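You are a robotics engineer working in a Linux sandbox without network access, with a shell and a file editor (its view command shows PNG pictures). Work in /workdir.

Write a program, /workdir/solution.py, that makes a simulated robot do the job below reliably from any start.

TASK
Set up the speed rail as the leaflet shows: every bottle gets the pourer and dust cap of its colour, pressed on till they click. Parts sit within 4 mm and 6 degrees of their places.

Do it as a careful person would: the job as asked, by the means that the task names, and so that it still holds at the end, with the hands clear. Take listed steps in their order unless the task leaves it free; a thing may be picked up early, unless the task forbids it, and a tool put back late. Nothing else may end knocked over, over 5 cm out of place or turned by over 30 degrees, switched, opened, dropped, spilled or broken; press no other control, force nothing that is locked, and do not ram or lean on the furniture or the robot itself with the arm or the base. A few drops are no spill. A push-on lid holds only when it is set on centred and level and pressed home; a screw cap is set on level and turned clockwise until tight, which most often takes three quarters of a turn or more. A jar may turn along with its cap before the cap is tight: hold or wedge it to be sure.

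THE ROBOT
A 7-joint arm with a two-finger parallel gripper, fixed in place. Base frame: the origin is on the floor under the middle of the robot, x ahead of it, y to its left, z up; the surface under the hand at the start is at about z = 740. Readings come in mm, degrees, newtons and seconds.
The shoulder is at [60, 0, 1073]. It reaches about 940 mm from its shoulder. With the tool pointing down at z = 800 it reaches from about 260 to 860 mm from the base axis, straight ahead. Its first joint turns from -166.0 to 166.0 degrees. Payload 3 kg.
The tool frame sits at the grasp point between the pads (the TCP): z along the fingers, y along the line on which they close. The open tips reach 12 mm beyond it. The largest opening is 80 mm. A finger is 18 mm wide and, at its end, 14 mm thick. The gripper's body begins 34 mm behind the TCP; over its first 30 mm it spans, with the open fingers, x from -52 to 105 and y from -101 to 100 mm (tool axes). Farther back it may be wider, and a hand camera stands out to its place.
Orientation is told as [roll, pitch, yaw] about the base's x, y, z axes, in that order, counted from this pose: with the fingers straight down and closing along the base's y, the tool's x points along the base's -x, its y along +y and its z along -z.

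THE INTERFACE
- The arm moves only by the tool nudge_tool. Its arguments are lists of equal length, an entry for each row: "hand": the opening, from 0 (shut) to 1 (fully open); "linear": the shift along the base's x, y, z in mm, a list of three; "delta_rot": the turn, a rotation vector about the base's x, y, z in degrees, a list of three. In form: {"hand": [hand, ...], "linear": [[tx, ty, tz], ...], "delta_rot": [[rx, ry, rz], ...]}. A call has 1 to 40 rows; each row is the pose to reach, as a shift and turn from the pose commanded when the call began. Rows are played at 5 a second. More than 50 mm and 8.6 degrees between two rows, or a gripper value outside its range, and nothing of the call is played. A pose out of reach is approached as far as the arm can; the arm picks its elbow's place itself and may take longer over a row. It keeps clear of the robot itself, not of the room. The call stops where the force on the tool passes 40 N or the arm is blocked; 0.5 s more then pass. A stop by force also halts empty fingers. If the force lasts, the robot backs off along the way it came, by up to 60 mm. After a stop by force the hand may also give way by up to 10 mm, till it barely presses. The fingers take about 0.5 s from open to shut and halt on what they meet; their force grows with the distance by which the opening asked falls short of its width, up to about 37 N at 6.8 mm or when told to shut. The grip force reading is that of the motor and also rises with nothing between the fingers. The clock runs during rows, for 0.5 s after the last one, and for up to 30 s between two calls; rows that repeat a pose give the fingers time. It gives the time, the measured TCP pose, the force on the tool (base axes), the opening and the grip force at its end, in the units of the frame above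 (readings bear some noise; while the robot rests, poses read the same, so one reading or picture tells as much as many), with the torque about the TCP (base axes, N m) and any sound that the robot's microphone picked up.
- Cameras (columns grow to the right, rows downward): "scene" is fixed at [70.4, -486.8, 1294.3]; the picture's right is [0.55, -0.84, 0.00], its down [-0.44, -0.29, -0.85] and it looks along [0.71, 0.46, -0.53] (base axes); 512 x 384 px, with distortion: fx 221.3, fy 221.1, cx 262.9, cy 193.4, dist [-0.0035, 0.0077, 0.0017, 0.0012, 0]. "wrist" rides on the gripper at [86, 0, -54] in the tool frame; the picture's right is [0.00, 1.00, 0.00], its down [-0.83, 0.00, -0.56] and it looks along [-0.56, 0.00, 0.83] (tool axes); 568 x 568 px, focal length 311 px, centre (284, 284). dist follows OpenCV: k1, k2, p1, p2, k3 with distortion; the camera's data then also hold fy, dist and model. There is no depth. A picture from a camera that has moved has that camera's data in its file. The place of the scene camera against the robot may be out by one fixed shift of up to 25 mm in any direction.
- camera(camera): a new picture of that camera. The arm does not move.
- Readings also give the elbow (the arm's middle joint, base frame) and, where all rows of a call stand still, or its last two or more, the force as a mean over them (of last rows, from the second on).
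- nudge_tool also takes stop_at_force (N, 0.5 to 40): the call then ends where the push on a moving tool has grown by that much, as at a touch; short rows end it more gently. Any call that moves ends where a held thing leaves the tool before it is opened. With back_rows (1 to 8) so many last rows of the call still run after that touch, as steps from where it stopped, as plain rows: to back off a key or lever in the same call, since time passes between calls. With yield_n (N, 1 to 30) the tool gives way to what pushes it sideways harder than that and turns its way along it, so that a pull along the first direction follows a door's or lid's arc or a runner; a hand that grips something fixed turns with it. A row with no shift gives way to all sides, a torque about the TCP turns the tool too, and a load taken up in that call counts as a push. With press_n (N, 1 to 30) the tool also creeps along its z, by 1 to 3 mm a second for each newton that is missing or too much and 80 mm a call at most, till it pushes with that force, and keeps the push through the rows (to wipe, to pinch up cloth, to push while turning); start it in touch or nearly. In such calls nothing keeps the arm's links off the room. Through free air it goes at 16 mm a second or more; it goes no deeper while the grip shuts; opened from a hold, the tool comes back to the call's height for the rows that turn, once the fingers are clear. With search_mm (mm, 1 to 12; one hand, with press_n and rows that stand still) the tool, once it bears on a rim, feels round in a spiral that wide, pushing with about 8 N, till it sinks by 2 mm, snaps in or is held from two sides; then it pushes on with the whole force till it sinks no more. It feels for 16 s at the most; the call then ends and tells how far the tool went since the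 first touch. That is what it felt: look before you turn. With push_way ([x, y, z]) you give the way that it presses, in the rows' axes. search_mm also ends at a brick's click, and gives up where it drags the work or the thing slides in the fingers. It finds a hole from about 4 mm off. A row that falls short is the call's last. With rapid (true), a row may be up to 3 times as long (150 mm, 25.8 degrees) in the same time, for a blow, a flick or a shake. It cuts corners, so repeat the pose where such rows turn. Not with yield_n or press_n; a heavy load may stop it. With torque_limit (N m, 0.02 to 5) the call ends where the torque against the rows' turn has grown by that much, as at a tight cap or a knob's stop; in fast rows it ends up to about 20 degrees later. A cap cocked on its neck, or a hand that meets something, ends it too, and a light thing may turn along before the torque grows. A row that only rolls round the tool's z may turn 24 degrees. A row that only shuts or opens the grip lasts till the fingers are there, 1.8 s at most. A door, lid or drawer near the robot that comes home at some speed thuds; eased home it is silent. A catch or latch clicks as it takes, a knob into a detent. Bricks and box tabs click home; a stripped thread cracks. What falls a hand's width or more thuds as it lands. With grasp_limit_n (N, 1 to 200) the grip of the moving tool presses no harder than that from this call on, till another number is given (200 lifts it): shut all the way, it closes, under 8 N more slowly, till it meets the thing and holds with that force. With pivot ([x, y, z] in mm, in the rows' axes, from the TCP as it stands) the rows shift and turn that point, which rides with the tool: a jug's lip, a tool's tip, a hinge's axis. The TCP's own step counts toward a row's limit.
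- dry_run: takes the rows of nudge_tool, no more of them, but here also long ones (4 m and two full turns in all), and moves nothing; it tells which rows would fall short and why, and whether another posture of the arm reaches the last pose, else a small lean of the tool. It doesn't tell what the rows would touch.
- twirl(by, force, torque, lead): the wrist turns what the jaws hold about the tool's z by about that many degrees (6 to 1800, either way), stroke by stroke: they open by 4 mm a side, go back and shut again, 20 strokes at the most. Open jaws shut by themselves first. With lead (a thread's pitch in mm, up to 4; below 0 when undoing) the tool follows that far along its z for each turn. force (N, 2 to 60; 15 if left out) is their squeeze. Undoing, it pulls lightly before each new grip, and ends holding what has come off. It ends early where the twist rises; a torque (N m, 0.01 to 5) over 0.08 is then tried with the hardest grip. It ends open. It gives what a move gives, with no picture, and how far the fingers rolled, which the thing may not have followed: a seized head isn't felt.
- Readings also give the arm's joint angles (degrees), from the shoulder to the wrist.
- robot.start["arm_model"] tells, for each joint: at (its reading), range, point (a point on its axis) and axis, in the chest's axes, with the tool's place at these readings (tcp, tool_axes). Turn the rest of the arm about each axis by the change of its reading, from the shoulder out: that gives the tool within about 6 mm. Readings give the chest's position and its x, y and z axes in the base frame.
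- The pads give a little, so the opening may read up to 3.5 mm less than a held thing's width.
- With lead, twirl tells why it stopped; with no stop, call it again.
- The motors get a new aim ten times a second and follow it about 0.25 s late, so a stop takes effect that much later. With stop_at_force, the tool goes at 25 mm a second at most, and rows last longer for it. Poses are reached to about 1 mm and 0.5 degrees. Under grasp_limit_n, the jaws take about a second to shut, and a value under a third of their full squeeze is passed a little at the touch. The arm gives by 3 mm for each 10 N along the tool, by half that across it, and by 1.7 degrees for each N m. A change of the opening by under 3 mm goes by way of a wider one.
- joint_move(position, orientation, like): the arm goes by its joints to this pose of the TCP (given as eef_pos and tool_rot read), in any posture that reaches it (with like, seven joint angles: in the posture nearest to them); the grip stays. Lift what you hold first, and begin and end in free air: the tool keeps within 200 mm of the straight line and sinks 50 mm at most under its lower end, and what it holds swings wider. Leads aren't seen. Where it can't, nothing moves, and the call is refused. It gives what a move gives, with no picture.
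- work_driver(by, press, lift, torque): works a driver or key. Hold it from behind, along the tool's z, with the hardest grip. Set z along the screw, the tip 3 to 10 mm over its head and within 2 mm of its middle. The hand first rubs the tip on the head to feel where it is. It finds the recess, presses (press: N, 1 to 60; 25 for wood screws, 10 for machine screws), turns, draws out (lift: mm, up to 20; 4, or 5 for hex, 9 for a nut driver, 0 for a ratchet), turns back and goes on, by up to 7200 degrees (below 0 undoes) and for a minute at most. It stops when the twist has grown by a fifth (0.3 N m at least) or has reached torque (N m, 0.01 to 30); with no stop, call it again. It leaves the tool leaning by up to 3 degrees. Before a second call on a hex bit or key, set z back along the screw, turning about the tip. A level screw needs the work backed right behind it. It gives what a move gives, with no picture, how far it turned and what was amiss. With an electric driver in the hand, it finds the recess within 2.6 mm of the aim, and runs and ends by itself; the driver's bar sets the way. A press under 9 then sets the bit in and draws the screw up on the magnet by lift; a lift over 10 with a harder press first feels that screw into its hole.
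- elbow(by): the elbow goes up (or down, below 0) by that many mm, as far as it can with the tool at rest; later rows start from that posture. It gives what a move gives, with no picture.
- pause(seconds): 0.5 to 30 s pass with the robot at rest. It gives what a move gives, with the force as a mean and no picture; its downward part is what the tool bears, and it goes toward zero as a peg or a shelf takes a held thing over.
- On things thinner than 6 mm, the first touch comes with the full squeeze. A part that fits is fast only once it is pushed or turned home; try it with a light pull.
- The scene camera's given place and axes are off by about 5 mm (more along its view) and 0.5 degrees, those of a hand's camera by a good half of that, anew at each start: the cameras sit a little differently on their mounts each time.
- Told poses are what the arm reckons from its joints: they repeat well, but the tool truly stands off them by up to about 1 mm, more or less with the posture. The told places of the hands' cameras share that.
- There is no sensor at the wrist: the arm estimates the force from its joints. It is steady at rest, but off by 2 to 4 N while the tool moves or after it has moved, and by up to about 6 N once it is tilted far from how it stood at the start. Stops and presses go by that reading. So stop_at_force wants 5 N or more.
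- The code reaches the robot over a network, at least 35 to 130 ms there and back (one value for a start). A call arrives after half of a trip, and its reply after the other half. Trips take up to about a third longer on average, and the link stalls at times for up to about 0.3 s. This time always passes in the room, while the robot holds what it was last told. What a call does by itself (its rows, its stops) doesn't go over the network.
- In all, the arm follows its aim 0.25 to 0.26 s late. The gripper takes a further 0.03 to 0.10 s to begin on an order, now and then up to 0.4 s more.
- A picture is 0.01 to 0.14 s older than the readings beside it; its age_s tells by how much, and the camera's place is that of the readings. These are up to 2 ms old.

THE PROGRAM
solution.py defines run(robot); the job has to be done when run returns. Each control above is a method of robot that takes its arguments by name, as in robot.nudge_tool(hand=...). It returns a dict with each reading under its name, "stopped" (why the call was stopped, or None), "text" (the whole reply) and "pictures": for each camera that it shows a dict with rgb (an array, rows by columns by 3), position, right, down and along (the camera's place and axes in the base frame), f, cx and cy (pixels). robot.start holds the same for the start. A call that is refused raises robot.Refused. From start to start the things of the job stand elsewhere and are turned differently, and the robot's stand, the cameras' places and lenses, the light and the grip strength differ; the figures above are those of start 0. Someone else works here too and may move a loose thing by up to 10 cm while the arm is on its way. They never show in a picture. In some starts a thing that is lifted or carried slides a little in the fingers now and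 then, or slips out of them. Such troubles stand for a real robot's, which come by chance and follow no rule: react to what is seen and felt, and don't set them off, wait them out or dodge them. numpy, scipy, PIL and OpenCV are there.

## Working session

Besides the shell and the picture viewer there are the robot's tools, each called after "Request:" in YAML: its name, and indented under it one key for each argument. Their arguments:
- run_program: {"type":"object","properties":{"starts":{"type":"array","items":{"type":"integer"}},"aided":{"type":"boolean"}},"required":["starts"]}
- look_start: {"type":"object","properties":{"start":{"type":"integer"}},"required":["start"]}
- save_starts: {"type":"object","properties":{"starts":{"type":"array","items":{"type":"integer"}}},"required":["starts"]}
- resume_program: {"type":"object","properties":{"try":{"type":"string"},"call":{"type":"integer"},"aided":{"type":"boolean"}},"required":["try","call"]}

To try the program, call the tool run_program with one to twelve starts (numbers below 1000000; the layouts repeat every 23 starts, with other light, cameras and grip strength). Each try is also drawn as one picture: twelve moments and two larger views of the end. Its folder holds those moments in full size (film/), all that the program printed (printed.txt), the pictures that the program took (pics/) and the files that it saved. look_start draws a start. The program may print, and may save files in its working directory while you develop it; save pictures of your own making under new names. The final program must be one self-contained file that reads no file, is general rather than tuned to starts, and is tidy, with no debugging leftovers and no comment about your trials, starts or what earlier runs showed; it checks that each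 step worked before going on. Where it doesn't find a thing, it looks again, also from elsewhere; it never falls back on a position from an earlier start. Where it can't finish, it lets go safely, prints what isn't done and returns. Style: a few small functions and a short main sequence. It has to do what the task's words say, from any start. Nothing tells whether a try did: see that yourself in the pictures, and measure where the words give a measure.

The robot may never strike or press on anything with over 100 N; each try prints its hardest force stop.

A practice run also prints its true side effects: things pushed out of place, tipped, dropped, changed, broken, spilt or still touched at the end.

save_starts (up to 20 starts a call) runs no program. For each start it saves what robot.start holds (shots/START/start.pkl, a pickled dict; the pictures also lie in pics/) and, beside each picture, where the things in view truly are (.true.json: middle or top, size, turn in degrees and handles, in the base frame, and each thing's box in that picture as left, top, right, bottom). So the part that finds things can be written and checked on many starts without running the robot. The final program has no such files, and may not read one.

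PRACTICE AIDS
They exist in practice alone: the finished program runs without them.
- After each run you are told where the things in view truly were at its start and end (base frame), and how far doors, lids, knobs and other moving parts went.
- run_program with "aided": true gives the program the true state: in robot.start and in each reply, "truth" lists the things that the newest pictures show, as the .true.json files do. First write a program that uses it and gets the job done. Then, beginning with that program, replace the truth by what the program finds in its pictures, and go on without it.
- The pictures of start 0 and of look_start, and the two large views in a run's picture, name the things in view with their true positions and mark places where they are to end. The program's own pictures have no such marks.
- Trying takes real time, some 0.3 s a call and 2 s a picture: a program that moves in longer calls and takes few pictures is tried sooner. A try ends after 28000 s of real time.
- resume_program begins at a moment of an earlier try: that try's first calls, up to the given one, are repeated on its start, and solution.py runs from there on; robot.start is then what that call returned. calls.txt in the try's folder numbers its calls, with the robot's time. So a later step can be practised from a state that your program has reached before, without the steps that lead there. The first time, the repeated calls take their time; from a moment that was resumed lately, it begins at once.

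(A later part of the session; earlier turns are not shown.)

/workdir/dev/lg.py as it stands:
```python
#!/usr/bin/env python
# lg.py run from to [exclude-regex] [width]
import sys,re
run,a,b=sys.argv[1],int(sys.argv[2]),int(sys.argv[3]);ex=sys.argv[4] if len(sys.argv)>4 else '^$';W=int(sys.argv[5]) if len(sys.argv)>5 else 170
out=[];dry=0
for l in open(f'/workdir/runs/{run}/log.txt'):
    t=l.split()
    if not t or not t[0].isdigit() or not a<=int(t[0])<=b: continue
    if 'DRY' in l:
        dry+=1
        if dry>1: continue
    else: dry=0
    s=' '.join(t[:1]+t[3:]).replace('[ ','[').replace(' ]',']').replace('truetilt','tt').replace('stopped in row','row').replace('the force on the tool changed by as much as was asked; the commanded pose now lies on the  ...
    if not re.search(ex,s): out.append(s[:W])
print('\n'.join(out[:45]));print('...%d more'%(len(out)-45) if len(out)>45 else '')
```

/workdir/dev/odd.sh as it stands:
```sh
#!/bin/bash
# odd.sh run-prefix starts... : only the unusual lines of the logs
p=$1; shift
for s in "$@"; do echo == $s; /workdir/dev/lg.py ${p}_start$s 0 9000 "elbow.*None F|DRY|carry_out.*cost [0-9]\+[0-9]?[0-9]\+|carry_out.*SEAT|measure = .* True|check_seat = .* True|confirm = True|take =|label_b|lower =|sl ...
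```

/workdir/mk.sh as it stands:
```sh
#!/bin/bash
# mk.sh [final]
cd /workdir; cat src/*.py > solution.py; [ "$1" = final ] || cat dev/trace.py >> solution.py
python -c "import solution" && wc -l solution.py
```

Request:
run_program:
  starts: [115,121,125,126,127,135]
  aided: false

```text
start 115: the program ran to its end; ended at 1217 s after 862 calls; force stops 0; side effects: none; picture: runs/024_start115/film.png
truly, at the start (base frame, mm): small rum bottle middle [775.0, -396.0, 822.0], turned 46.0 degrees; small pineapple bottle middle [452.0, 13.0, 812.0], turned -6.0 degrees; small syrup bottle middle [753.0, -101.0, 822.0], turned -154.0 degrees; small bitter bottle middle [740.0, 390.0, 812.0], turned 64.0 degrees; small lime bottle middle [824.0, 278.0, 812.0], turned -7.0 degrees; short jigger middle [434.0, -337.0, 760.0], turned -94.0 degrees; black pourer middle [480.0, -66.0, 770.0], turned 171.0 degrees; black dust cap middle [588.0, 146.0, 768.0], turned 148.0 degrees; yellow pourer middle [447.0, 110.0, 770.0], turned 102.0 degrees; yellow dust cap middle [453.0, -182.0, 758.0], turned 101.0 degrees; white pourer middle [454.0, 286.0, 770.0], turned 166.0 degrees; white dust cap middle [534.0, -370.0, 768.0], turned 23.0 degrees; red pourer middle [625.0, 346.0, 780.0], turned -81.0 degrees; red dust cap middle [752.0, -233.0, 768.0], turned -75.0 degrees; green pourer middle [714.0, 247.0, 780.0], turned 115.0 degrees; green dust cap middle [673.0, -277.0, 768.0], turned 26.0 degrees
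truly, at the end (base frame, mm): small rum bottle middle [663.0, 155.0, 830.0], turned -91.0 degrees; small pineapple bottle middle [664.0, 83.0, 830.0], turned -90.0 degrees; small syrup bottle middle [664.0, 11.0, 830.0], turned -90.0 degrees; small bitter bottle middle [665.0, -62.0, 830.0], turned -91.0 degrees; small lime bottle middle [664.0, -133.0, 830.0], turned -89.0 degrees; short jigger middle [664.0, -200.0, 799.0], turned -163.0 degrees; black pourer middle [663.0, 155.0, 912.0], turned -171.0 degrees; black dust cap middle [663.0, 155.0, 932.0], turned -173.0 degrees; yellow pourer middle [664.0, 83.0, 912.0], turned 133.0 degrees; yellow dust cap middle [664.0, 83.0, 932.0], turned 112.0 degrees; white pourer middle [664.0, 11.0, 912.0], turned -176.0 degrees; white dust cap middle [664.0, 11.0, 932.0], turned 56.0 degrees; red pourer middle [665.0, -62.0, 912.0], turned -143.0 degrees; red dust cap middle [665.0, -62.0, 932.0], turned -86.0 degrees; green pourer middle [664.0, -133.0, 912.0], turned -39.0 degrees; green dust cap middle [664.0, -133.0, 932.0], turned 39.0 degrees
Trying again: the white pourer slipped from the fingers.
Trying again: the steel jigger slipped from the fingers.
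The speed rail is set up.

start 121: the program ran to its end; ended at 1632 s after 1085 calls; force stops 0; side effects: none; picture: runs/024_start121/film.png
truly, at the start (base frame, mm): small rum bottle middle [602.0, 44.0, 766.0], turned -45.0 degrees; small pineapple bottle middle [351.0, 648.0, 822.0], turned 167.0 degrees; small syrup bottle middle [742.0, 219.0, 822.0], turned 174.0 degrees; small bitter bottle middle [214.0, 474.0, 812.0], turned -33.0 degrees; small lime bottle middle [477.0, 752.0, 812.0], turned -165.0 degrees; short jigger middle [856.0, 179.0, 781.0], turned 155.0 degrees; black pourer middle [222.0, 648.0, 780.0], turned 142.0 degrees; black dust cap middle [459.0, 234.0, 758.0], turned 70.0 degrees; yellow pourer middle [206.0, 588.0, 780.0], turned -40.0 degrees; yellow dust cap middle [864.0, 337.0, 758.0], turned 46.0 degrees; white pourer middle [503.0, 179.0, 770.0], turned 110.0 degrees; white dust cap middle [426.0, 463.0, 768.0], turned -159.0 degrees; red pourer middle [327.0, 415.0, 770.0], turned -130.0 degrees; red dust cap middle [794.0, 317.0, 768.0], turned -25.0 degrees; green pourer middle [411.0, 312.0, 770.0], turned 71.0 degrees; green dust cap middle [530.0, 587.0, 768.0], turned -159.0 degrees
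truly, at the end (base frame, mm): small rum bottle middle [431.0, 580.0, 830.0], turned -45.0 degrees; small pineapple bottle middle [481.0, 528.0, 830.0], turned -45.0 degrees; small syrup bottle middle [533.0, 476.0, 830.0], turned -46.0 degrees; small bitter bottle middle [583.0, 425.0, 830.0], turned -43.0 degrees; small lime bottle middle [635.0, 375.0, 830.0], turned -45.0 degrees; short jigger middle [682.0, 327.0, 799.0], turned -129.0 degrees; black pourer middle [431.0, 580.0, 912.0], turned 143.0 degrees; black dust cap middle [431.0, 580.0, 932.0], turned 93.0 degrees; yellow pourer middle [481.0, 528.0, 912.0], turned -44.0 degrees; yellow dust cap middle [481.0, 528.0, 932.0], turned -164.0 degrees; white pourer middle [533.0, 476.0, 912.0], turned 97.0 degrees; white dust cap middle [533.0, 476.0, 932.0], turned -158.0 degrees; red pourer middle [583.0, 425.0, 912.0], turned -180.0 degrees; red dust cap middle [583.0, 425.0, 932.0], turned -59.0 degrees; green pourer middle [635.0, 375.0, 912.0], turned 35.0 degrees; green dust cap middle [635.0, 375.0, 932.0], turned 145.0 degrees
Trying again: the white bottle slipped from the fingers.
Trying again: the white bottle was about to slip from the fingers.
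Trying again: the yellow dust cap slipped from the fingers.
The speed rail is set up.

start 125: the program ran to its end; ended at 1186 s after 802 calls; force stops 0; side effects: none; picture: runs/024_start125/film.png
truly, at the start (base frame, mm): small rum bottle middle [910.0, 235.0, 822.0], turned 55.0 degrees; small pineapple bottle middle [285.0, 713.0, 812.0], turned 110.0 degrees; small syrup bottle middle [549.0, 156.0, 812.0], turned -37.0 degrees; small bitter bottle middle [349.0, 578.0, 822.0], turned 115.0 degrees; small lime bottle middle [457.0, 658.0, 822.0], turned -51.0 degrees; short jigger middle [458.0, 249.0, 760.0], turned 133.0 degrees; black pourer middle [262.0, 605.0, 780.0], turned -56.0 degrees; black dust cap middle [832.0, 129.0, 768.0], turned -41.0 degrees; yellow pourer middle [355.0, 745.0, 770.0], turned -39.0 degrees; yellow dust cap middle [644.0, 474.0, 768.0], turned 153.0 degrees; white pourer middle [496.0, 376.0, 780.0], turned -168.0 degrees; white dust cap middle [349.0, 375.0, 758.0], turned 52.0 degrees; red pourer middle [532.0, 612.0, 780.0], turned -81.0 degrees; red dust cap middle [642.0, 267.0, 768.0], turned 12.0 degrees; green pourer middle [480.0, 743.0, 770.0], turned 144.0 degrees; green dust cap middle [744.0, 110.0, 768.0], turned -22.0 degrees
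truly, at the end (base frame, mm): small rum bottle middle [465.0, 545.0, 830.0], turned -46.0 degrees; small pineapple bottle middle [518.0, 494.0, 830.0], turned -44.0 degrees; small syrup bottle middle [568.0, 443.0, 830.0], turned -44.0 degrees; small bitter bottle middle [618.0, 392.0, 830.0], turned -47.0 degrees; small lime bottle middle [670.0, 341.0, 830.0], turned -44.0 degrees; short jigger middle [718.0, 294.0, 799.0], turned 31.0 degrees; black pourer middle [465.0, 545.0, 912.0], turned -58.0 degrees; black dust cap middle [465.0, 545.0, 932.0], turned 1.0 degrees; yellow pourer middle [518.0, 494.0, 912.0], turned -16.0 degrees; yellow dust cap middle [518.0, 494.0, 932.0], turned 164.0 degrees; white pourer middle [568.0, 443.0, 912.0], turned 157.0 degrees; white dust cap middle [568.0, 443.0, 932.0], turned 45.0 degrees; red pourer middle [618.0, 392.0, 912.0], turned -95.0 degrees; red dust cap middle [618.0, 392.0, 932.0], turned 15.0 degrees; green pourer middle [670.0, 341.0, 912.0], turned -116.0 degrees; green dust cap middle [670.0, 341.0, 932.0], turned -9.0 degrees
The speed rail is set up.

start 126: the program ran to its end; ended at 1523 s after 1052 calls; force stops 0; side effects: none; picture: runs/024_start126/film.png
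truly, at the start (base frame, mm): small rum bottle middle [643.0, -399.0, 822.0], turned 140.0 degrees; small pineapple bottle middle [723.0, 137.0, 822.0], turned 82.0 degrees; small syrup bottle middle [459.0, -413.0, 812.0], turned 110.0 degrees; small bitter bottle middle [571.0, 238.0, 822.0], turned 129.0 degrees; small lime bottle middle [747.0, 219.0, 822.0], turned 154.0 degrees; short jigger middle [733.0, -544.0, 781.0], turned -73.0 degrees; black pourer middle [751.0, -209.0, 780.0], turned -73.0 degrees; black dust cap middle [442.0, -66.0, 758.0], turned -132.0 degrees; yellow pourer middle [739.0, -9.0, 780.0], turned 49.0 degrees; yellow dust cap middle [828.0, -428.0, 758.0], turned -88.0 degrees; white pourer middle [585.0, 12.0, 767.0], turned -121.0 degrees; white dust cap middle [733.0, -144.0, 768.0], turned -23.0 degrees; red pourer middle [546.0, -250.0, 780.0], turned 4.0 degrees; red dust cap middle [796.0, -423.0, 758.0], turned -174.0 degrees; green pourer middle [434.0, -273.0, 757.0], turned -84.0 degrees; green dust cap middle [651.0, -469.0, 768.0], turned -161.0 degrees
truly, at the end (base frame, mm): small rum bottle middle [663.0, 55.0, 830.0], turned -90.0 degrees; small pineapple bottle middle [663.0, -16.0, 830.0], turned -92.0 degrees; small syrup bottle middle [664.0, -88.0, 830.0], turned -90.0 degrees; small bitter bottle middle [664.0, -160.0, 830.0], turned -90.0 degrees; small lime bottle middle [663.0, -233.0, 830.0], turned -89.0 degrees; short jigger middle [664.0, -300.0, 799.0], turned -45.0 degrees; black pourer middle [663.0, 55.0, 912.0], turned -53.0 degrees; black dust cap middle [663.0, 55.0, 932.0], turned -117.0 degrees; yellow pourer middle [663.0, -16.0, 912.0], turned 26.0 degrees; yellow dust cap middle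 [663.0, -16.0, 932.0], turned 30.0 degrees; white pourer middle [664.0, -88.0, 912.0], turned -112.0 degrees; white dust cap middle [664.0, -88.0, 932.0], turned -8.0 degrees; red pourer middle [664.0, -160.0, 912.0], turned -21.0 degrees; red dust cap middle [664.0, -160.0, 932.0], turned -162.0 degrees; green pourer middle [663.0, -233.0, 912.0], turned 171.0 degrees; green dust cap middle [663.0, -233.0, 932.0], turned -150.0 degrees
Trying again: the black bottle slipped from the fingers.
The speed rail is set up.

start 127: the program ran to its end; ended at 1146 s after 827 calls; force stops 0; side effects: none; picture: runs/024_start127/film.png
truly, at the start (base frame, mm): small rum bottle middle [752.0, 147.0, 822.0], turned -45.0 degrees; small pineapple bottle middle [321.0, 431.0, 812.0], turned -81.0 degrees; small syrup bottle middle [795.0, 226.0, 822.0], turned -83.0 degrees; small bitter bottle middle [252.0, 503.0, 812.0], turned 41.0 degrees; small lime bottle middle [422.0, 766.0, 822.0], turned -37.0 degrees; short jigger middle [565.0, 195.0, 760.0], turned 133.0 degrees; black pourer middle [450.0, 511.0, 780.0], turned 82.0 degrees; black dust cap middle [752.0, 302.0, 768.0], turned -2.0 degrees; yellow pourer middle [511.0, 379.0, 780.0], turned 110.0 degrees; yellow dust cap middle [607.0, 313.0, 768.0], turned 72.0 degrees; white pourer middle [764.0, 466.0, 780.0], turned -121.0 degrees; white dust cap middle [520.0, 457.0, 768.0], turned 120.0 degrees; red pourer middle [309.0, 648.0, 780.0], turned -145.0 degrees; red dust cap middle [729.0, 254.0, 768.0], turned 24.0 degrees; green pourer middle [359.0, 823.0, 770.0], turned 164.0 degrees; green dust cap middle [652.0, 539.0, 768.0], turned 50.0 degrees
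truly, at the end (base frame, mm): small rum bottle middle [465.0, 614.0, 830.0], turned -48.0 degrees; small pineapple bottle middle [517.0, 564.0, 830.0], turned -45.0 degrees; small syrup bottle middle [568.0, 514.0, 830.0], turned -43.0 degrees; small bitter bottle middle [618.0, 463.0, 830.0], turned -45.0 degrees; small lime bottle middle [670.0, 412.0, 830.0], turned -45.0 degrees; short jigger middle [716.0, 364.0, 799.0], turned 0.0 degrees; black pourer middle [465.0, 614.0, 912.0], turned 92.0 degrees; black dust cap middle [465.0, 614.0, 932.0], turned -65.0 degrees; yellow pourer middle [517.0, 564.0, 912.0], turned 161.0 degrees; yellow dust cap middle [517.0, 564.0, 932.0], turned 70.0 degrees; white pourer middle [568.0, 514.0, 912.0], turned 36.0 degrees; white dust cap middle [568.0, 514.0, 932.0], turned 124.0 degrees; red pourer middle [618.0, 463.0, 912.0], turned 153.0 degrees; red dust cap middle [618.0, 463.0, 932.0], turned 43.0 degrees; green pourer middle [670.0, 412.0, 912.0], turned -139.0 degrees; green dust cap middle [670.0, 412.0, 932.0], turned 20.0 degrees
The speed rail is set up.

start 135: the program ran to its end; ended at 1211 s after 824 calls; force stops 0; side effects: none; picture: runs/024_start135/film.png
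truly, at the start (base frame, mm): small rum bottle middle [721.0, -543.0, 812.0], turned 136.0 degrees; small pineapple bottle middle [552.0, 223.0, 822.0], turned 40.0 degrees; small syrup bottle middle [649.0, -410.0, 822.0], turned -174.0 degrees; small bitter bottle middle [660.0, 233.0, 822.0], turned -22.0 degrees; small lime bottle middle [781.0, 173.0, 822.0], turned 14.0 degrees; short jigger middle [820.0, -434.0, 781.0], turned -51.0 degrees; black pourer middle [495.0, 86.0, 780.0], turned -110.0 degrees; black dust cap middle [736.0, -446.0, 768.0], turned 90.0 degrees; yellow pourer middle [437.0, 47.0, 770.0], turned -155.0 degrees; yellow dust cap middle [468.0, -309.0, 758.0], turned 169.0 degrees; white pourer middle [437.0, -236.0, 770.0], turned 154.0 degrees; white dust cap middle [447.0, -139.0, 758.0], turned 86.0 degrees; red pourer middle [757.0, 51.0, 780.0], turned -109.0 degrees; red dust cap middle [536.0, -114.0, 768.0], turned 153.0 degrees; green pourer middle [587.0, 64.0, 767.0], turned 78.0 degrees; green dust cap middle [734.0, -309.0, 768.0], turned 0.0 degrees
truly, at the end (base frame, mm): small rum bottle middle [664.0, 56.0, 830.0], turned -89.0 degrees; small pineapple bottle middle [663.0, -17.0, 830.0], turned -89.0 degrees; small syrup bottle middle [663.0, -88.0, 830.0], turned -88.0 degrees; small bitter bottle middle [663.0, -161.0, 830.0], turned -89.0 degrees; small lime bottle middle [664.0, -233.0, 830.0], turned -91.0 degrees; short jigger middle [664.0, -300.0, 799.0], turned 9.0 degrees; black pourer middle [664.0, 56.0, 912.0], turned -103.0 degrees; black dust cap middle [664.0, 56.0, 932.0], turned 121.0 degrees; yellow pourer middle [663.0, -17.0, 912.0], turned 142.0 degrees; yellow dust cap middle [663.0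, -17.0, 932.0], turned 174.0 degrees; white pourer middle [663.0, -88.0, 912.0], turned 137.0 degrees; white dust cap middle [663.0, -88.0, 932.0], turned 91.0 degrees; red pourer middle [663.0, -161.0, 912.0], turned 167.0 degrees; red dust cap middle [663.0, -161.0, 932.0], turned 173.0 degrees; green pourer middle [664.0, -233.0, 912.0], turned 119.0 degrees; green dust cap middle [664.0, -233.0, 932.0], turned -26.0 degrees
The speed rail is set up.
```

View /workdir/runs/024_start121/film.png

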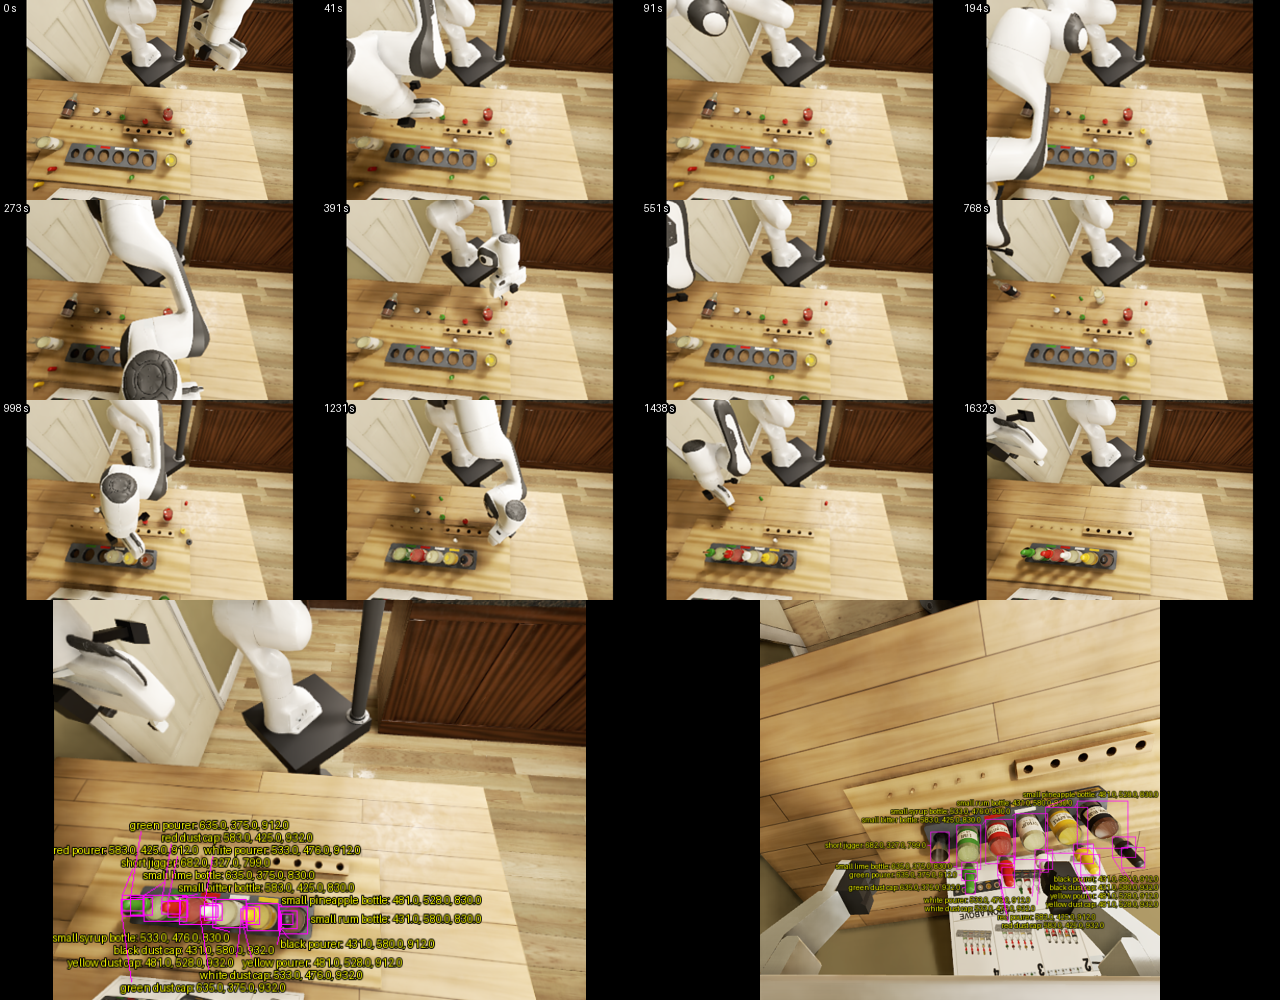

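```bash
cd /workdir; dev/odd.sh 024 115 121 125 126 127 135 | cut -c1-200
```

```text
== 115
570 EXC carry Trouble('the white pourer slipped from the fingers')
572 search ['white pourer']
801 EXC carry Trouble('the steel jigger slipped from the fingers')
803 search ['steel jigger']
862 END []

== 121
265 EXC carry Trouble('the white bottle slipped from the fingers')
267 search ['white bottle']
346 slid_in_hand = prior 0.0 SLID [1.6 -0. 19.4] swing 0.8 | fit 0.8
349 EXC carry Trouble('the white bottle was about to slip from the fingers')
456 carry_out black bottle -> [-320. -460. 740.] tilt 0.0 h60 sl70 off0.0 cost 40+10+36 lean 20 op 68
928 EXC carry Trouble('the yellow dust cap slipped from the fingers')
930 search ['yellow dust cap']
1085 END []

== 125
802 END []

== 126
405 EXC carry Trouble('the black bottle slipped from the fingers')
407 search ['black bottle']
965 confirm = False 0.72 [4.9 -0.1 0.]
1052 END []

== 127
827 END []

== 135
824 END []
```

```bash
cd /workdir && ./mk.sh final && cat src/c_vision.py && (python -m pyflakes solution.py 2>&1 | head); grep -n -i -E "truth|open\(|pickle|debug|trial|start [0-9]|imwrite|np\.load|TODO" solution.py; python - <<'E'
import ast,re
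src=open('/workdir/solution.py').read(); t=ast.parse(src)
names=[n.name for n in ast.walk(t) if isinstance(n,(ast.FunctionDef,ast.ClassDef))]
for n in t.body:
    if isinstance(n,ast.Assign):
        names+=[x.id for tt in n.targets for x in ast.walk(tt) if isinstance(x,ast.Name)]
print('unused:',[n for n in set(names) if len(re.findall(r'\b'+n+r'\b',src))<2])
print('longest:',sorted(((n.end_lineno-n.lineno+1,n.name) for n in ast.walk(t) if isinstance(n,ast.FunctionDef)),reverse=True)[:6])
print('max line',max(map(len,src.splitlines())))
E
```

```text
1574 solution.py


# ---------------------------------------------------------------- pictures

EDGE_MARKS, TINT_MARKS = 72, 18
EDGE_TRUST = dict(paint=1.0, label=1.0, steel=0.7, black=0.6, glass=0.7, mirror=0.4)


def ramp(value, zero, one):
    return np.clip((value - zero) / (one - zero), 0, 1)


def blur(image, sigma):
    return cv2.GaussianBlur(image.astype(np.float32), (0, 0), sigma)


def sample(image, pixels):
    """The image's values at a table of pixel positions; zero outside."""
    return cv2.remap(image, pixels.astype(np.float32), None, cv2.INTER_LINEAR)


class View:
    """A picture from the wrist camera, whose true pose differs from the told one by the correction."""

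    def __init__(self, picture, correction, opening):
        axes = Rotation.from_matrix(np.c_[picture["right"], picture["down"], picture["along"]]).as_matrix()
        self.told, self.correction, self.opening = frame(axes, picture["position"]), correction, opening
        self.picture, self.rgb, self.focus = picture, np.asarray(picture["rgb"], np.uint8), picture["f"]
        self.centre = np.float32([picture["cx"], picture["cy"]]) - 0.5

    @property
    def pose(self):
        return self.told @ self.correction

    def pixels(self, in_camera):
        return in_camera[..., :2] * (self.focus / np.maximum(in_camera[..., 2:], 1)) + self.centre

    def project(self, points):
        return self.pixels(apply(inv(self.pose), points))

    def on_level(self, pixels, height):
        rays = np.c_[(pixels - self.centre) / self.focus, np.ones(len(pixels))] @ self.pose[:3, :3].T
        return self.pose[:3, 3] + rays * (height - self.pose[2, 3]) / rays[:, 2:]

    @cached_property
    def free(self):
        """1 where the hand does not hide the room."""
        free, to_camera = np.ones(self.rgb.shape[:2], np.float32), inv(CAMERA_MOUNT @ self.correction)
        for low, high in hand_boxes(self.opening)[:7]:
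            corners = self.pixels(apply(to_camera, grid(*zip(low - 2, high + 2))))
            cv2.fillConvexPoly(free, cv2.convexHull(corners.astype(np.int32)), 0)
        return free

    @cached_property
    def tints(self):
        """For each colour, how much each pixel looks like it, from 0 to 255."""
        red, green, blue = cv2.split(np.log(blur(self.rgb, 0.8) + 12))
        rosy, sunny = red - green, green - blue
        pale = np.interp(green, (3, 4, 4.8, 5.6), (0.9, 1, 0.8, 0.35)).astype(np.float32) - rosy - sunny
        pale -= np.clip(np.percentile(pale[self.free > 0], 35), -0.2, 0.1)
        plain = ramp(abs(rosy - 0.4 * sunny), 0.25, 0.12)
        dark = ramp(pale, 0.15, 0.35) * ramp(green, 5.05, 4.75)
        tints = dict(red=ramp(rosy - 0.4 * sunny, 0.35, 0.65),
                     green=ramp(rosy - 0.3 * sunny, -0.15, -0.35) * ramp(rosy, 0.04, -0.06),
                     yellow=ramp(sunny - 1.5 * rosy, 0.35, 0.65) * ramp(rosy, -0.05, 0.03),
                     black=np.maximum(dark, ramp(green, 3.7, 3.3)) * ramp(abs(rosy - 0.4 * sunny - 0.1), 0.4, 0.22),
                     white=ramp(pale, 0.05, 0.3) * ramp(green - pale, 4.1, 4.4) * plain,
                     steel=ramp(pale, -0.05, 0.4) * plain)
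        return {colour: np.uint8(255 * tint * self.free) for colour, tint in tints.items()}

    def tint(self, colour, pixels):
        return sample(self.tints[colour], pixels) / np.float32(255)

    @cached_property
    def edges(self):
        """Edge normals as vectors of the doubled angle, about 1000 long on a clear edge; from blurred to sharp."""
        shade = np.log(blur(self.rgb, 0.7) + 25)
        dx, dy = (cv2.Scharr(shade, -1, *order, scale=1 / 32) for order in ((1, 0), (0, 1)))
        xx, yy, xy = (dx * dx).sum(2), (dy * dy).sum(2), (dx * dy).sum(2)
        edges = np.dstack([xx - yy, 2 * xy]) / (np.sqrt((xx + yy) * blur(xx + yy, 1.5)) + 0.002)[..., None]
        edges *= self.free[..., None]
        return np.int16([blur(edges, 3) * 2000, blur(edges, 1.3) * 1200, edges * 850])


@cache
def sketches(shape):
    """The shape as seen from each rise over its x axis: both ends of short edge strokes, then spots on and beside its paint."""
    def clear(points, way):
        ray = points[:, None] + np.geomspace(1, 150, 30)[:, None] * way
        within = (ray[..., 2] > 0) & (ray[..., 2] < shape.length)
        return ~(within & (norm(ray[..., :2], axis=2) < shape.radius_at(ray[..., 2]) - 0.2)).any(1)

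    def spaced(weights, count):
        return np.searchsorted(np.cumsum(weights), (np.arange(count) + 0.5) * weights.sum() / count)

    def curves(eye):
        for finish, profile in shape.pieces:
            for height, radius in profile:
                sharp = height in profile[[0, -1], 0] and (shape.profile == (height, radius)).all(1).sum() == 1
                yield finish, sharp, height * UP + radius * circle
            for low, high in zip(profile, profile[1:]):
                cosine, side = (high - low)[1] / (high - low)[0] * eye[2] / eye[0], np.linspace(low, high, len(circle))
                for angle in np.degrees(np.arccos(cosine)) * np.array([-1, 1]) if abs(cosine) < 1 else ():
                    yield finish, True, side[:, :1] * UP + side[:, 1:] * heading(angle)

    def sketch(eye):
        finish, sharp, lines = map(np.array, zip(*curves(eye)))
        finish, sharp = finish.repeat(len(circle)), sharp.repeat(len(circle))
        starts, strokes = lines.reshape(-1, 3), np.gradient(lines, axis=1).reshape(-1, 3)
        seen, rim = clear(starts, eye) * norm(np.cross(strokes, eye), axis=1), clear(starts, -eye)
        edge = spaced(seen * (sharp | rim) * [EDGE_TRUST[name] for name in finish], EDGE_MARKS)
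        border = starts[spaced(seen * (finish == "paint") * (rim + 0.01), TINT_MARKS)] - middle
        beside = border + 5 * unit(border - np.outer(border @ eye, eye))
        facing = circle[spaced(np.maximum(circle @ eye + 0.05, 0), TINT_MARKS)]
        on = facing * (shape.radius_at(shape.middle) - 2.5) + np.resize([-3, 3], (TINT_MARKS, 1)) * UP
        return np.vstack([starts[edge], (starts + unit(strokes))[edge], middle + on, middle + beside])

    circle, middle = heading(np.arange(0, 360, 6)), shape.middle * UP
    return np.float32([sketch(eye).T for eye in heading(0, np.arange(-88, 90, 4))])


def edge_support(view, starts, ends, sharpness):
    """How well the picture's edges run along these strokes."""
    dx, dy = ends[..., 0] - starts[..., 0], ends[..., 1] - starts[..., 1]
    edge = sample(view.edges[sharpness], starts) / np.float32(1000)
    return np.maximum((edge[..., 0] * (dy * dy - dx * dx) - edge[..., 1] * 2 * dx * dy) / (dx * dx + dy * dy + 1e-9), -0.2)


def mark_pixels(view, shape, middles, axes):
    """Where the view shows the shape's sketch in each of these poses: starts, ends, spots on and spots beside the paint."""
    feet, up = apply(inv(view.pose), middles - shape.middle * axes), axes @ view.pose[:3, :3]
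    eye = -unit(feet + shape.middle * up)
    across = unit(np.cross(up, eye))
    marks = sketches(shape)[np.minimum((180 - between(eye, up)) // 4, 44).astype(int)]
    marks = np.float32(np.stack([np.cross(across, up), across, up], 2)) @ marks + np.float32(feet[..., None])
    return np.split(view.pixels(marks.transpose(0, 2, 1)), np.cumsum([EDGE_MARKS, EDGE_MARKS, TINT_MARKS]), 1)


def likeness(views, part, middles, axes, sharpness=2):
    """How much the views look as if the part were in each of these poses (about 0 to 1)."""
    totals = np.zeros((5, len(middles)))
    for view in views:
        starts, ends, *spots = mark_pixels(view, part.shape, middles, axes)
        inside, outside = (view.tint(part.colour, pixels) for pixels in spots)
        totals += [values.mean(1) for values in (edge_support(view, starts, ends, sharpness), sample(view.free, starts),
                                                 inside, outside, sample(view.free, np.hstack(spots)))]
    edges, (inside, outside) = totals[0] / (totals[1] + 0.1), totals[2:4] / (totals[4] + 0.1)
    return (0.8 * edges + 0.2 * (inside - outside)) * ramp(inside, -0.05, 0.3)


def has_its_colour(views, part):
    """Whether the spots on the paint of a part that has been found vote for the colour that was looked for."""
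    votes = []
    for view in views:
        if part.shape is BOTTLE and between(unit(view.pose[:3, 3] - part.middle), part.axis) < 20:
            continue  # the band round a bottle does not show from above
        _, _, on_paint, _ = mark_pixels(view, part.shape, part.middle[None], part.axis[None])
        red, green, blue = np.log(sample(view.rgb, on_paint)[sample(view.free, on_paint) > 0.9] + 12.0).T
        light = 2 * green - np.log(np.median(view.rgb[view.free > 0, 1]) + 12)
        rules = dict(red=red - green > 0.6, green=red - green < -0.08, yellow=green - blue > 0.58, white=light > 4.05)
        votes += list(np.select(list(rules.values()), list(rules), "black"))
    return part.shape is JIGGER or votes.count(part.colour) >= 0.8 * max(map(votes.count, COLOURS))


def climb(score, start, spread, rounds=16):
    """The numbers near the start with the best score, and that score; from blurred edges to sharp ones."""
    random, best, scatter = np.random.default_rng(0), np.array(start, float), np.diag(np.square(spread))
    for step in range(rounds):
        steps = random.multivariate_normal(0 * best, scatter, 40 * len(best))
        elite = steps[np.argsort(score(best + steps, (step > 0) + (step > 6)))[-4 * len(best):]]
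        best, scatter = best + elite.mean(0), 0.3 * scatter + 0.7 * elite.T @ elite / len(elite)
    return best, score(best[None], 2)[0]
python3.13: No module named pyflakes
unused: ['__str__', '__bool__']
longest: [(34, 'sketches'), (27, 'best_stance'), (24, 'routes'), (22, 'solve'), (22, 'slid_in_hand'), (21, 'find_bench')]
max line 143
```

Request:
run_program:
  starts: [2301,2303,2305,2307,2313,2322]
  aided: false

```text
start 2301: the program ran to its end; ended at 1383 s after 887 calls; force stops 0; side effects: none; picture: runs/025_start2301/film.png
truly, at the start (base frame, mm): small rum bottle middle [669.0, -492.0, 765.0], turned 0.0 degrees; small pineapple bottle middle [637.0, 248.0, 822.0], turned -66.0 degrees; small syrup bottle middle [381.0, -257.0, 765.0], turned -85.0 degrees; small bitter bottle middle [758.0, 279.0, 822.0], turned -40.0 degrees; small lime bottle middle [508.0, 349.0, 822.0], turned 160.0 degrees; short jigger middle [763.0, -13.0, 791.0], turned 25.0 degrees; black pourer middle [441.0, 137.0, 770.0], turned 109.0 degrees; black dust cap middle [469.0, -30.0, 749.0], turned 87.0 degrees; yellow pourer middle [735.0, 377.0, 770.0], turned 118.0 degrees; yellow dust cap middle [504.0, -359.0, 768.0], turned 76.0 degrees; white pourer middle [443.0, 56.0, 757.0], turned 81.0 degrees; white dust cap middle [773.0, -179.0, 768.0], turned 116.0 degrees; red pourer middle [734.0, 124.0, 780.0], turned 24.0 degrees; red dust cap middle [728.0, -238.0, 768.0], turned 56.0 degrees; green pourer middle [750.0, -94.0, 780.0], turned 66.0 degrees; green dust cap middle [481.0, -92.0, 758.0], turned 127.0 degrees
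truly, at the end (base frame, mm): small rum bottle middle [664.0, 156.0, 830.0], turned -90.0 degrees; small pineapple bottle middle [663.0, 84.0, 830.0], turned -89.0 degrees; small syrup bottle middle [663.0, 12.0, 830.0], turned -90.0 degrees; small bitter bottle middle [664.0, -60.0, 830.0], turned -90.0 degrees; small lime bottle middle [664.0, -132.0, 830.0], turned -90.0 degrees; short jigger middle [663.0, -199.0, 799.0], turned -62.0 degrees; black pourer middle [664.0, 156.0, 912.0], turned 106.0 degrees; black dust cap middle [664.0, 156.0, 932.0], turned -106.0 degrees; yellow pourer middle [663.0, 84.0, 912.0], turned 136.0 degrees; yellow dust cap middle [663.0, 84.0, 932.0], turned 143.0 degrees; white pourer middle [663.0, 12.0, 912.0], turned -30.0 degrees; white dust cap middle [663.0, 12.0, 932.0], turned 126.0 degrees; red pourer middle [664.0, -60.0, 912.0], turned -15.0 degrees; red dust cap middle [664.0, -60.0, 932.0], turned 65.0 degrees; green pourer middle [664.0, -132.0, 912.0], turned -29.0 degrees; green dust cap middle [664.0, -132.0, 932.0], turned 94.0 degrees
The speed rail is set up.

start 2303: the program ran to its end; ended at 1561 s after 1011 calls; force stops 0; side effects: none; picture: runs/025_start2303/film.png
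truly, at the start (base frame, mm): small rum bottle middle [878.0, -321.0, 765.0], turned -83.0 degrees; small pineapple bottle middle [451.0, 57.0, 812.0], turned -155.0 degrees; small syrup bottle middle [731.0, -432.0, 812.0], turned -39.0 degrees; small bitter bottle middle [668.0, 271.0, 822.0], turned -171.0 degrees; small lime bottle middle [459.0, 186.0, 812.0], turned -92.0 degrees; short jigger middle [602.0, -442.0, 760.0], turned -1.0 degrees; black pourer middle [567.0, 92.0, 780.0], turned 77.0 degrees; black dust cap middle [506.0, -36.0, 768.0], turned 97.0 degrees; yellow pourer middle [573.0, 175.0, 780.0], turned -4.0 degrees; yellow dust cap middle [780.0, -119.0, 768.0], turned 142.0 degrees; white pourer middle [463.0, -131.0, 757.0], turned -68.0 degrees; white dust cap middle [768.0, -197.0, 768.0], turned 173.0 degrees; red pourer middle [708.0, 405.0, 770.0], turned 44.0 degrees; red dust cap middle [474.0, -107.0, 749.0], turned -96.0 degrees; green pourer middle [483.0, 259.0, 770.0], turned -153.0 degrees; green dust cap middle [472.0, -283.0, 749.0], turned -86.0 degrees
truly, at the end (base frame, mm): small rum bottle middle [663.0, 157.0, 830.0], turned -92.0 degrees; small pineapple bottle middle [664.0, 84.0, 830.0], turned -91.0 degrees; small syrup bottle middle [664.0, 11.0, 830.0], turned -92.0 degrees; small bitter bottle middle [663.0, -61.0, 830.0], turned -89.0 degrees; small lime bottle middle [664.0, -132.0, 830.0], turned -89.0 degrees; short jigger middle [664.0, -199.0, 799.0], turned 113.0 degrees; black pourer middle [663.0, 157.0, 912.0], turned 83.0 degrees; black dust cap middle [663.0, 157.0, 932.0], turned 127.0 degrees; yellow pourer middle [664.0, 84.0, 912.0], turned 44.0 degrees; yellow dust cap middle [664.0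, 84.0, 932.0], turned 159.0 degrees; white pourer middle [664.0, 11.0, 912.0], turned -10.0 degrees; white dust cap middle [664.0, 11.0, 932.0], turned -169.0 degrees; red pourer middle [663.0, -61.0, 912.0], turned -35.0 degrees; red dust cap middle [663.0, -61.0, 932.0], turned 165.0 degrees; green pourer middle [664.0, -132.0, 912.0], turned 143.0 degrees; green dust cap middle [664.0, -132.0, 932.0], turned 158.0 degrees
The speed rail is set up.

start 2305: the program ran to its end; ended at 1537 s after 1038 calls; force stops 0; side effects: none; picture: runs/025_start2305/film.png
truly, at the start (base frame, mm): small rum bottle middle [700.0, -391.0, 766.0], turned -176.0 degrees; small pineapple bottle middle [751.0, 244.0, 822.0], turned 83.0 degrees; small syrup bottle middle [496.0, -253.0, 822.0], turned 104.0 degrees; small bitter bottle middle [568.0, 438.0, 822.0], turned -155.0 degrees; small lime bottle middle [737.0, 547.0, 766.0], turned -180.0 degrees; short jigger middle [648.0, -181.0, 791.0], turned 38.0 degrees; black pourer middle [480.0, 304.0, 770.0], turned -75.0 degrees; black dust cap middle [476.0, -77.0, 758.0], turned -109.0 degrees; yellow pourer middle [831.0, 339.0, 770.0], turned 102.0 degrees; yellow dust cap middle [555.0, -16.0, 768.0], turned 93.0 degrees; white pourer middle [579.0, 48.0, 780.0], turned 92.0 degrees; white dust cap middle [586.0, 223.0, 768.0], turned -55.0 degrees; red pourer middle [804.0, 399.0, 770.0], turned -168.0 degrees; red dust cap middle [798.0, -59.0, 759.0], turned -88.0 degrees; green pourer middle [457.0, 155.0, 770.0], turned 177.0 degrees; green dust cap middle [740.0, 98.0, 768.0], turned -19.0 degrees
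truly, at the end (base frame, mm): small rum bottle middle [664.0, 254.0, 830.0], turned -89.0 degrees; small pineapple bottle middle [665.0, 183.0, 830.0], turned -90.0 degrees; small syrup bottle middle [665.0, 110.0, 830.0], turned -89.0 degrees; small bitter bottle middle [665.0, 38.0, 830.0], turned -92.0 degrees; small lime bottle middle [664.0, -32.0, 830.0], turned -90.0 degrees; short jigger middle [664.0, -99.0, 799.0], turned 19.0 degrees; black pourer middle [664.0, 254.0, 912.0], turned -53.0 degrees; black dust cap middle [664.0, 254.0, 932.0], turned -89.0 degrees; yellow pourer middle [665.0, 183.0, 912.0], turned -49.0 degrees; yellow dust cap middle [665.0, 183.0, 932.0], turned 141.0 degrees; white pourer middle [665.0, 110.0, 912.0], turned 139.0 degrees; white dust cap middle [665.0, 110.0, 932.0], turned -26.0 degrees; red pourer middle [665.0, 38.0, 912.0], turned 167.0 degrees; red dust cap middle [665.0, 38.0, 932.0], turned -7.0 degrees; green pourer middle [664.0, -32.0, 912.0], turned 112.0 degrees; green dust cap middle [664.0, -32.0, 932.0], turned -24.0 degrees
The speed rail is set up.

start 2307: the program ran to its end; ended at 1222 s after 831 calls; force stops 0; side effects: none; picture: runs/025_start2307/film.png
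truly, at the start (base frame, mm): small rum bottle middle [440.0, -450.0, 812.0], turned -122.0 degrees; small pineapple bottle middle [513.0, 191.0, 822.0], turned -76.0 degrees; small syrup bottle middle [523.0, -186.0, 822.0], turned -100.0 degrees; small bitter bottle middle [809.0, 91.0, 812.0], turned -150.0 degrees; small lime bottle middle [649.0, 254.0, 812.0], turned -69.0 degrees; short jigger middle [675.0, -597.0, 760.0], turned 1.0 degrees; black pourer middle [549.0, -355.0, 780.0], turned -24.0 degrees; black dust cap middle [614.0, -443.0, 768.0], turned 174.0 degrees; yellow pourer middle [581.0, 39.0, 780.0], turned 45.0 degrees; white pourer middle [686.0, 81.0, 780.0], turned -161.0 degrees; white dust cap middle [744.0, -23.0, 768.0], turned -123.0 degrees; red pourer middle [773.0, 22.0, 780.0], turned 95.0 degrees; red dust cap middle [449.0, -226.0, 758.0], turned -79.0 degrees; green pourer middle [451.0, -85.0, 770.0], turned 21.0 degrees; green dust cap middle [730.0, -197.0, 768.0], turned -56.0 degrees; bottle board middle [638.0, -170.0, 757.0], turned -90.0 degrees
truly, at the end (base frame, mm): small rum bottle middle [664.0, 5.0, 830.0], turned -90.0 degrees; small pineapple bottle middle [663.0, -66.0, 830.0], turned -89.0 degrees; small syrup bottle middle [665.0, -138.0, 830.0], turned -88.0 degrees; small bitter bottle middle [666.0, -211.0, 830.0], turned -88.0 degrees; small lime bottle middle [665.0, -282.0, 830.0], turned -93.0 degrees; short jigger middle [664.0, -350.0, 799.0], turned 139.0 degrees; black pourer middle [664.0, 5.0, 912.0], turned -25.0 degrees; black dust cap middle [664.0, 5.0, 932.0], turned -148.0 degrees; yellow pourer middle [663.0, -66.0, 912.0], turned -12.0 degrees; yellow dust cap middle [663.0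, -66.0, 932.0], turned -17.0 degrees; white pourer middle [665.0, -138.0, 912.0], turned -140.0 degrees; white dust cap middle [665.0, -138.0, 932.0], turned 178.0 degrees; red pourer middle [666.0, -211.0, 912.0], turned 95.0 degrees; red dust cap middle [666.0, -211.0, 932.0], turned -97.0 degrees; green pourer middle [665.0, -282.0, 912.0], turned -11.0 degrees; green dust cap middle [665.0, -282.0, 932.0], turned -81.0 degrees
The speed rail is set up.

start 2313: the program ran to its end; ended at 1792 s after 1155 calls; force stops 0; side effects: none; picture: runs/025_start2313/film.png
truly, at the start (base frame, mm): small rum bottle middle [874.0, -392.0, 765.0], turned -86.0 degrees; small pineapple bottle middle [397.0, 267.0, 765.0], turned 90.0 degrees; small syrup bottle middle [660.0, -300.0, 822.0], turned -69.0 degrees; small bitter bottle middle [765.0, 464.0, 765.0], turned 176.0 degrees; small lime bottle middle [738.0, 288.0, 822.0], turned -99.0 degrees; short jigger middle [732.0, -323.0, 791.0], turned -94.0 degrees; black pourer middle [558.0, 322.0, 780.0], turned -171.0 degrees; black dust cap middle [505.0, -328.0, 768.0], turned 83.0 degrees; yellow pourer middle [740.0, 10.0, 780.0], turned 10.0 degrees; yellow dust cap middle [686.0, -429.0, 758.0], turned -22.0 degrees; white pourer middle [773.0, -186.0, 780.0], turned 86.0 degrees; white dust cap middle [459.0, -347.0, 758.0], turned -89.0 degrees; red pourer middle [579.0, 113.0, 780.0], turned 111.0 degrees; red dust cap middle [825.0, -331.0, 749.0], turned -81.0 degrees; green pourer middle [674.0, 408.0, 770.0], turned 74.0 degrees; green dust cap middle [729.0, -96.0, 768.0], turned 136.0 degrees
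truly, at the end (base frame, mm): small rum bottle middle [664.0, 156.0, 830.0], turned -91.0 degrees; small pineapple bottle middle [663.0, 83.0, 830.0], turned -91.0 degrees; small syrup bottle middle [664.0, 11.0, 830.0], turned -91.0 degrees; small bitter bottle middle [663.0, -61.0, 830.0], turned -90.0 degrees; small lime bottle middle [664.0, -132.0, 830.0], turned -91.0 degrees; short jigger middle [664.0, -199.0, 799.0], turned -125.0 degrees; black pourer middle [664.0, 156.0, 912.0], turned 172.0 degrees; black dust cap middle [664.0, 156.0, 932.0], turned 89.0 degrees; yellow pourer middle [663.0, 83.0, 912.0], turned 55.0 degrees; yellow dust cap middle [663.0, 83.0, 932.0], turned 54.0 degrees; white pourer middle [664.0, 11.0, 912.0], turned 34.0 degrees; white dust cap middle [664.0, 11.0, 932.0], turned -61.0 degrees; red pourer middle [663.0, -61.0, 912.0], turned 44.0 degrees; red dust cap middle [663.0, -61.0, 932.0], turned -60.0 degrees; green pourer middle [664.0, -132.0, 912.0], turned 9.0 degrees; green dust cap middle [664.0, -132.0, 932.0], turned 129.0 degrees
Trying again: the green pourer slipped from the fingers.
Trying again: the green pourer slipped from the fingers.
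The speed rail is set up.

start 2322: the program ran to its end; ended at 1217 s after 809 calls; force stops 0; side effects: none; picture: runs/025_start2322/film.png
truly, at the start (base frame, mm): small rum bottle middle [722.0, -542.0, 812.0], turned -34.0 degrees; small pineapple bottle middle [624.0, 199.0, 822.0], turned -23.0 degrees; small syrup bottle middle [636.0, -496.0, 822.0], turned -33.0 degrees; small bitter bottle middle [740.0, 255.0, 822.0], turned -24.0 degrees; small lime bottle middle [885.0, 124.0, 765.0], turned -93.0 degrees; short jigger middle [755.0, -264.0, 791.0], turned -126.0 degrees; black pourer middle [471.0, -122.0, 770.0], turned 139.0 degrees; black dust cap middle [795.0, -391.0, 758.0], turned -68.0 degrees; yellow pourer middle [494.0, 43.0, 780.0], turned 122.0 degrees; yellow dust cap middle [552.0, -472.0, 768.0], turned -35.0 degrees; white pourer middle [476.0, -296.0, 770.0], turned -36.0 degrees; white dust cap middle [501.0, -218.0, 768.0], turned -87.0 degrees; red pourer middle [763.0, -9.0, 780.0], turned -15.0 degrees; red dust cap middle [525.0, -355.0, 768.0], turned 39.0 degrees; green pourer middle [750.0, -101.0, 780.0], turned 159.0 degrees; green dust cap middle [565.0, 22.0, 768.0], turned -7.0 degrees
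truly, at the end (base frame, mm): small rum bottle middle [664.0, 54.0, 830.0], turned -91.0 degrees; small pineapple bottle middle [663.0, -18.0, 830.0], turned -92.0 degrees; small syrup bottle middle [663.0, -89.0, 830.0], turned -91.0 degrees; small bitter bottle middle [663.0, -162.0, 830.0], turned -92.0 degrees; small lime bottle middle [664.0, -234.0, 830.0], turned -93.0 degrees; short jigger middle [664.0, -301.0, 799.0], turned 170.0 degrees; black pourer middle [664.0, 54.0, 912.0], turned 164.0 degrees; black dust cap middle [664.0, 54.0, 932.0], turned -75.0 degrees; yellow pourer middle [663.0, -18.0, 912.0], turned 68.0 degrees; yellow dust cap middle [663.0, -18.0, 932.0], turned 7.0 degrees; white pourer middle [663.0, -89.0, 912.0], turned -22.0 degrees; white dust cap middle [663.0, -89.0, 932.0], turned -91.0 degrees; red pourer middle [663.0, -162.0, 912.0], turned -22.0 degrees; red dust cap middle [663.0, -162.0, 932.0], turned 113.0 degrees; green pourer middle [664.0, -234.0, 912.0], turned 85.0 degrees; green dust cap middle [664.0, -234.0, 932.0], turned -38.0 degrees
The speed rail is set up.
```

```bash
cd /workdir && cmp solution.py runs/025_start2301/solution.py && echo same && cp solution.py dev/final_v1.py
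```

```text
same
```

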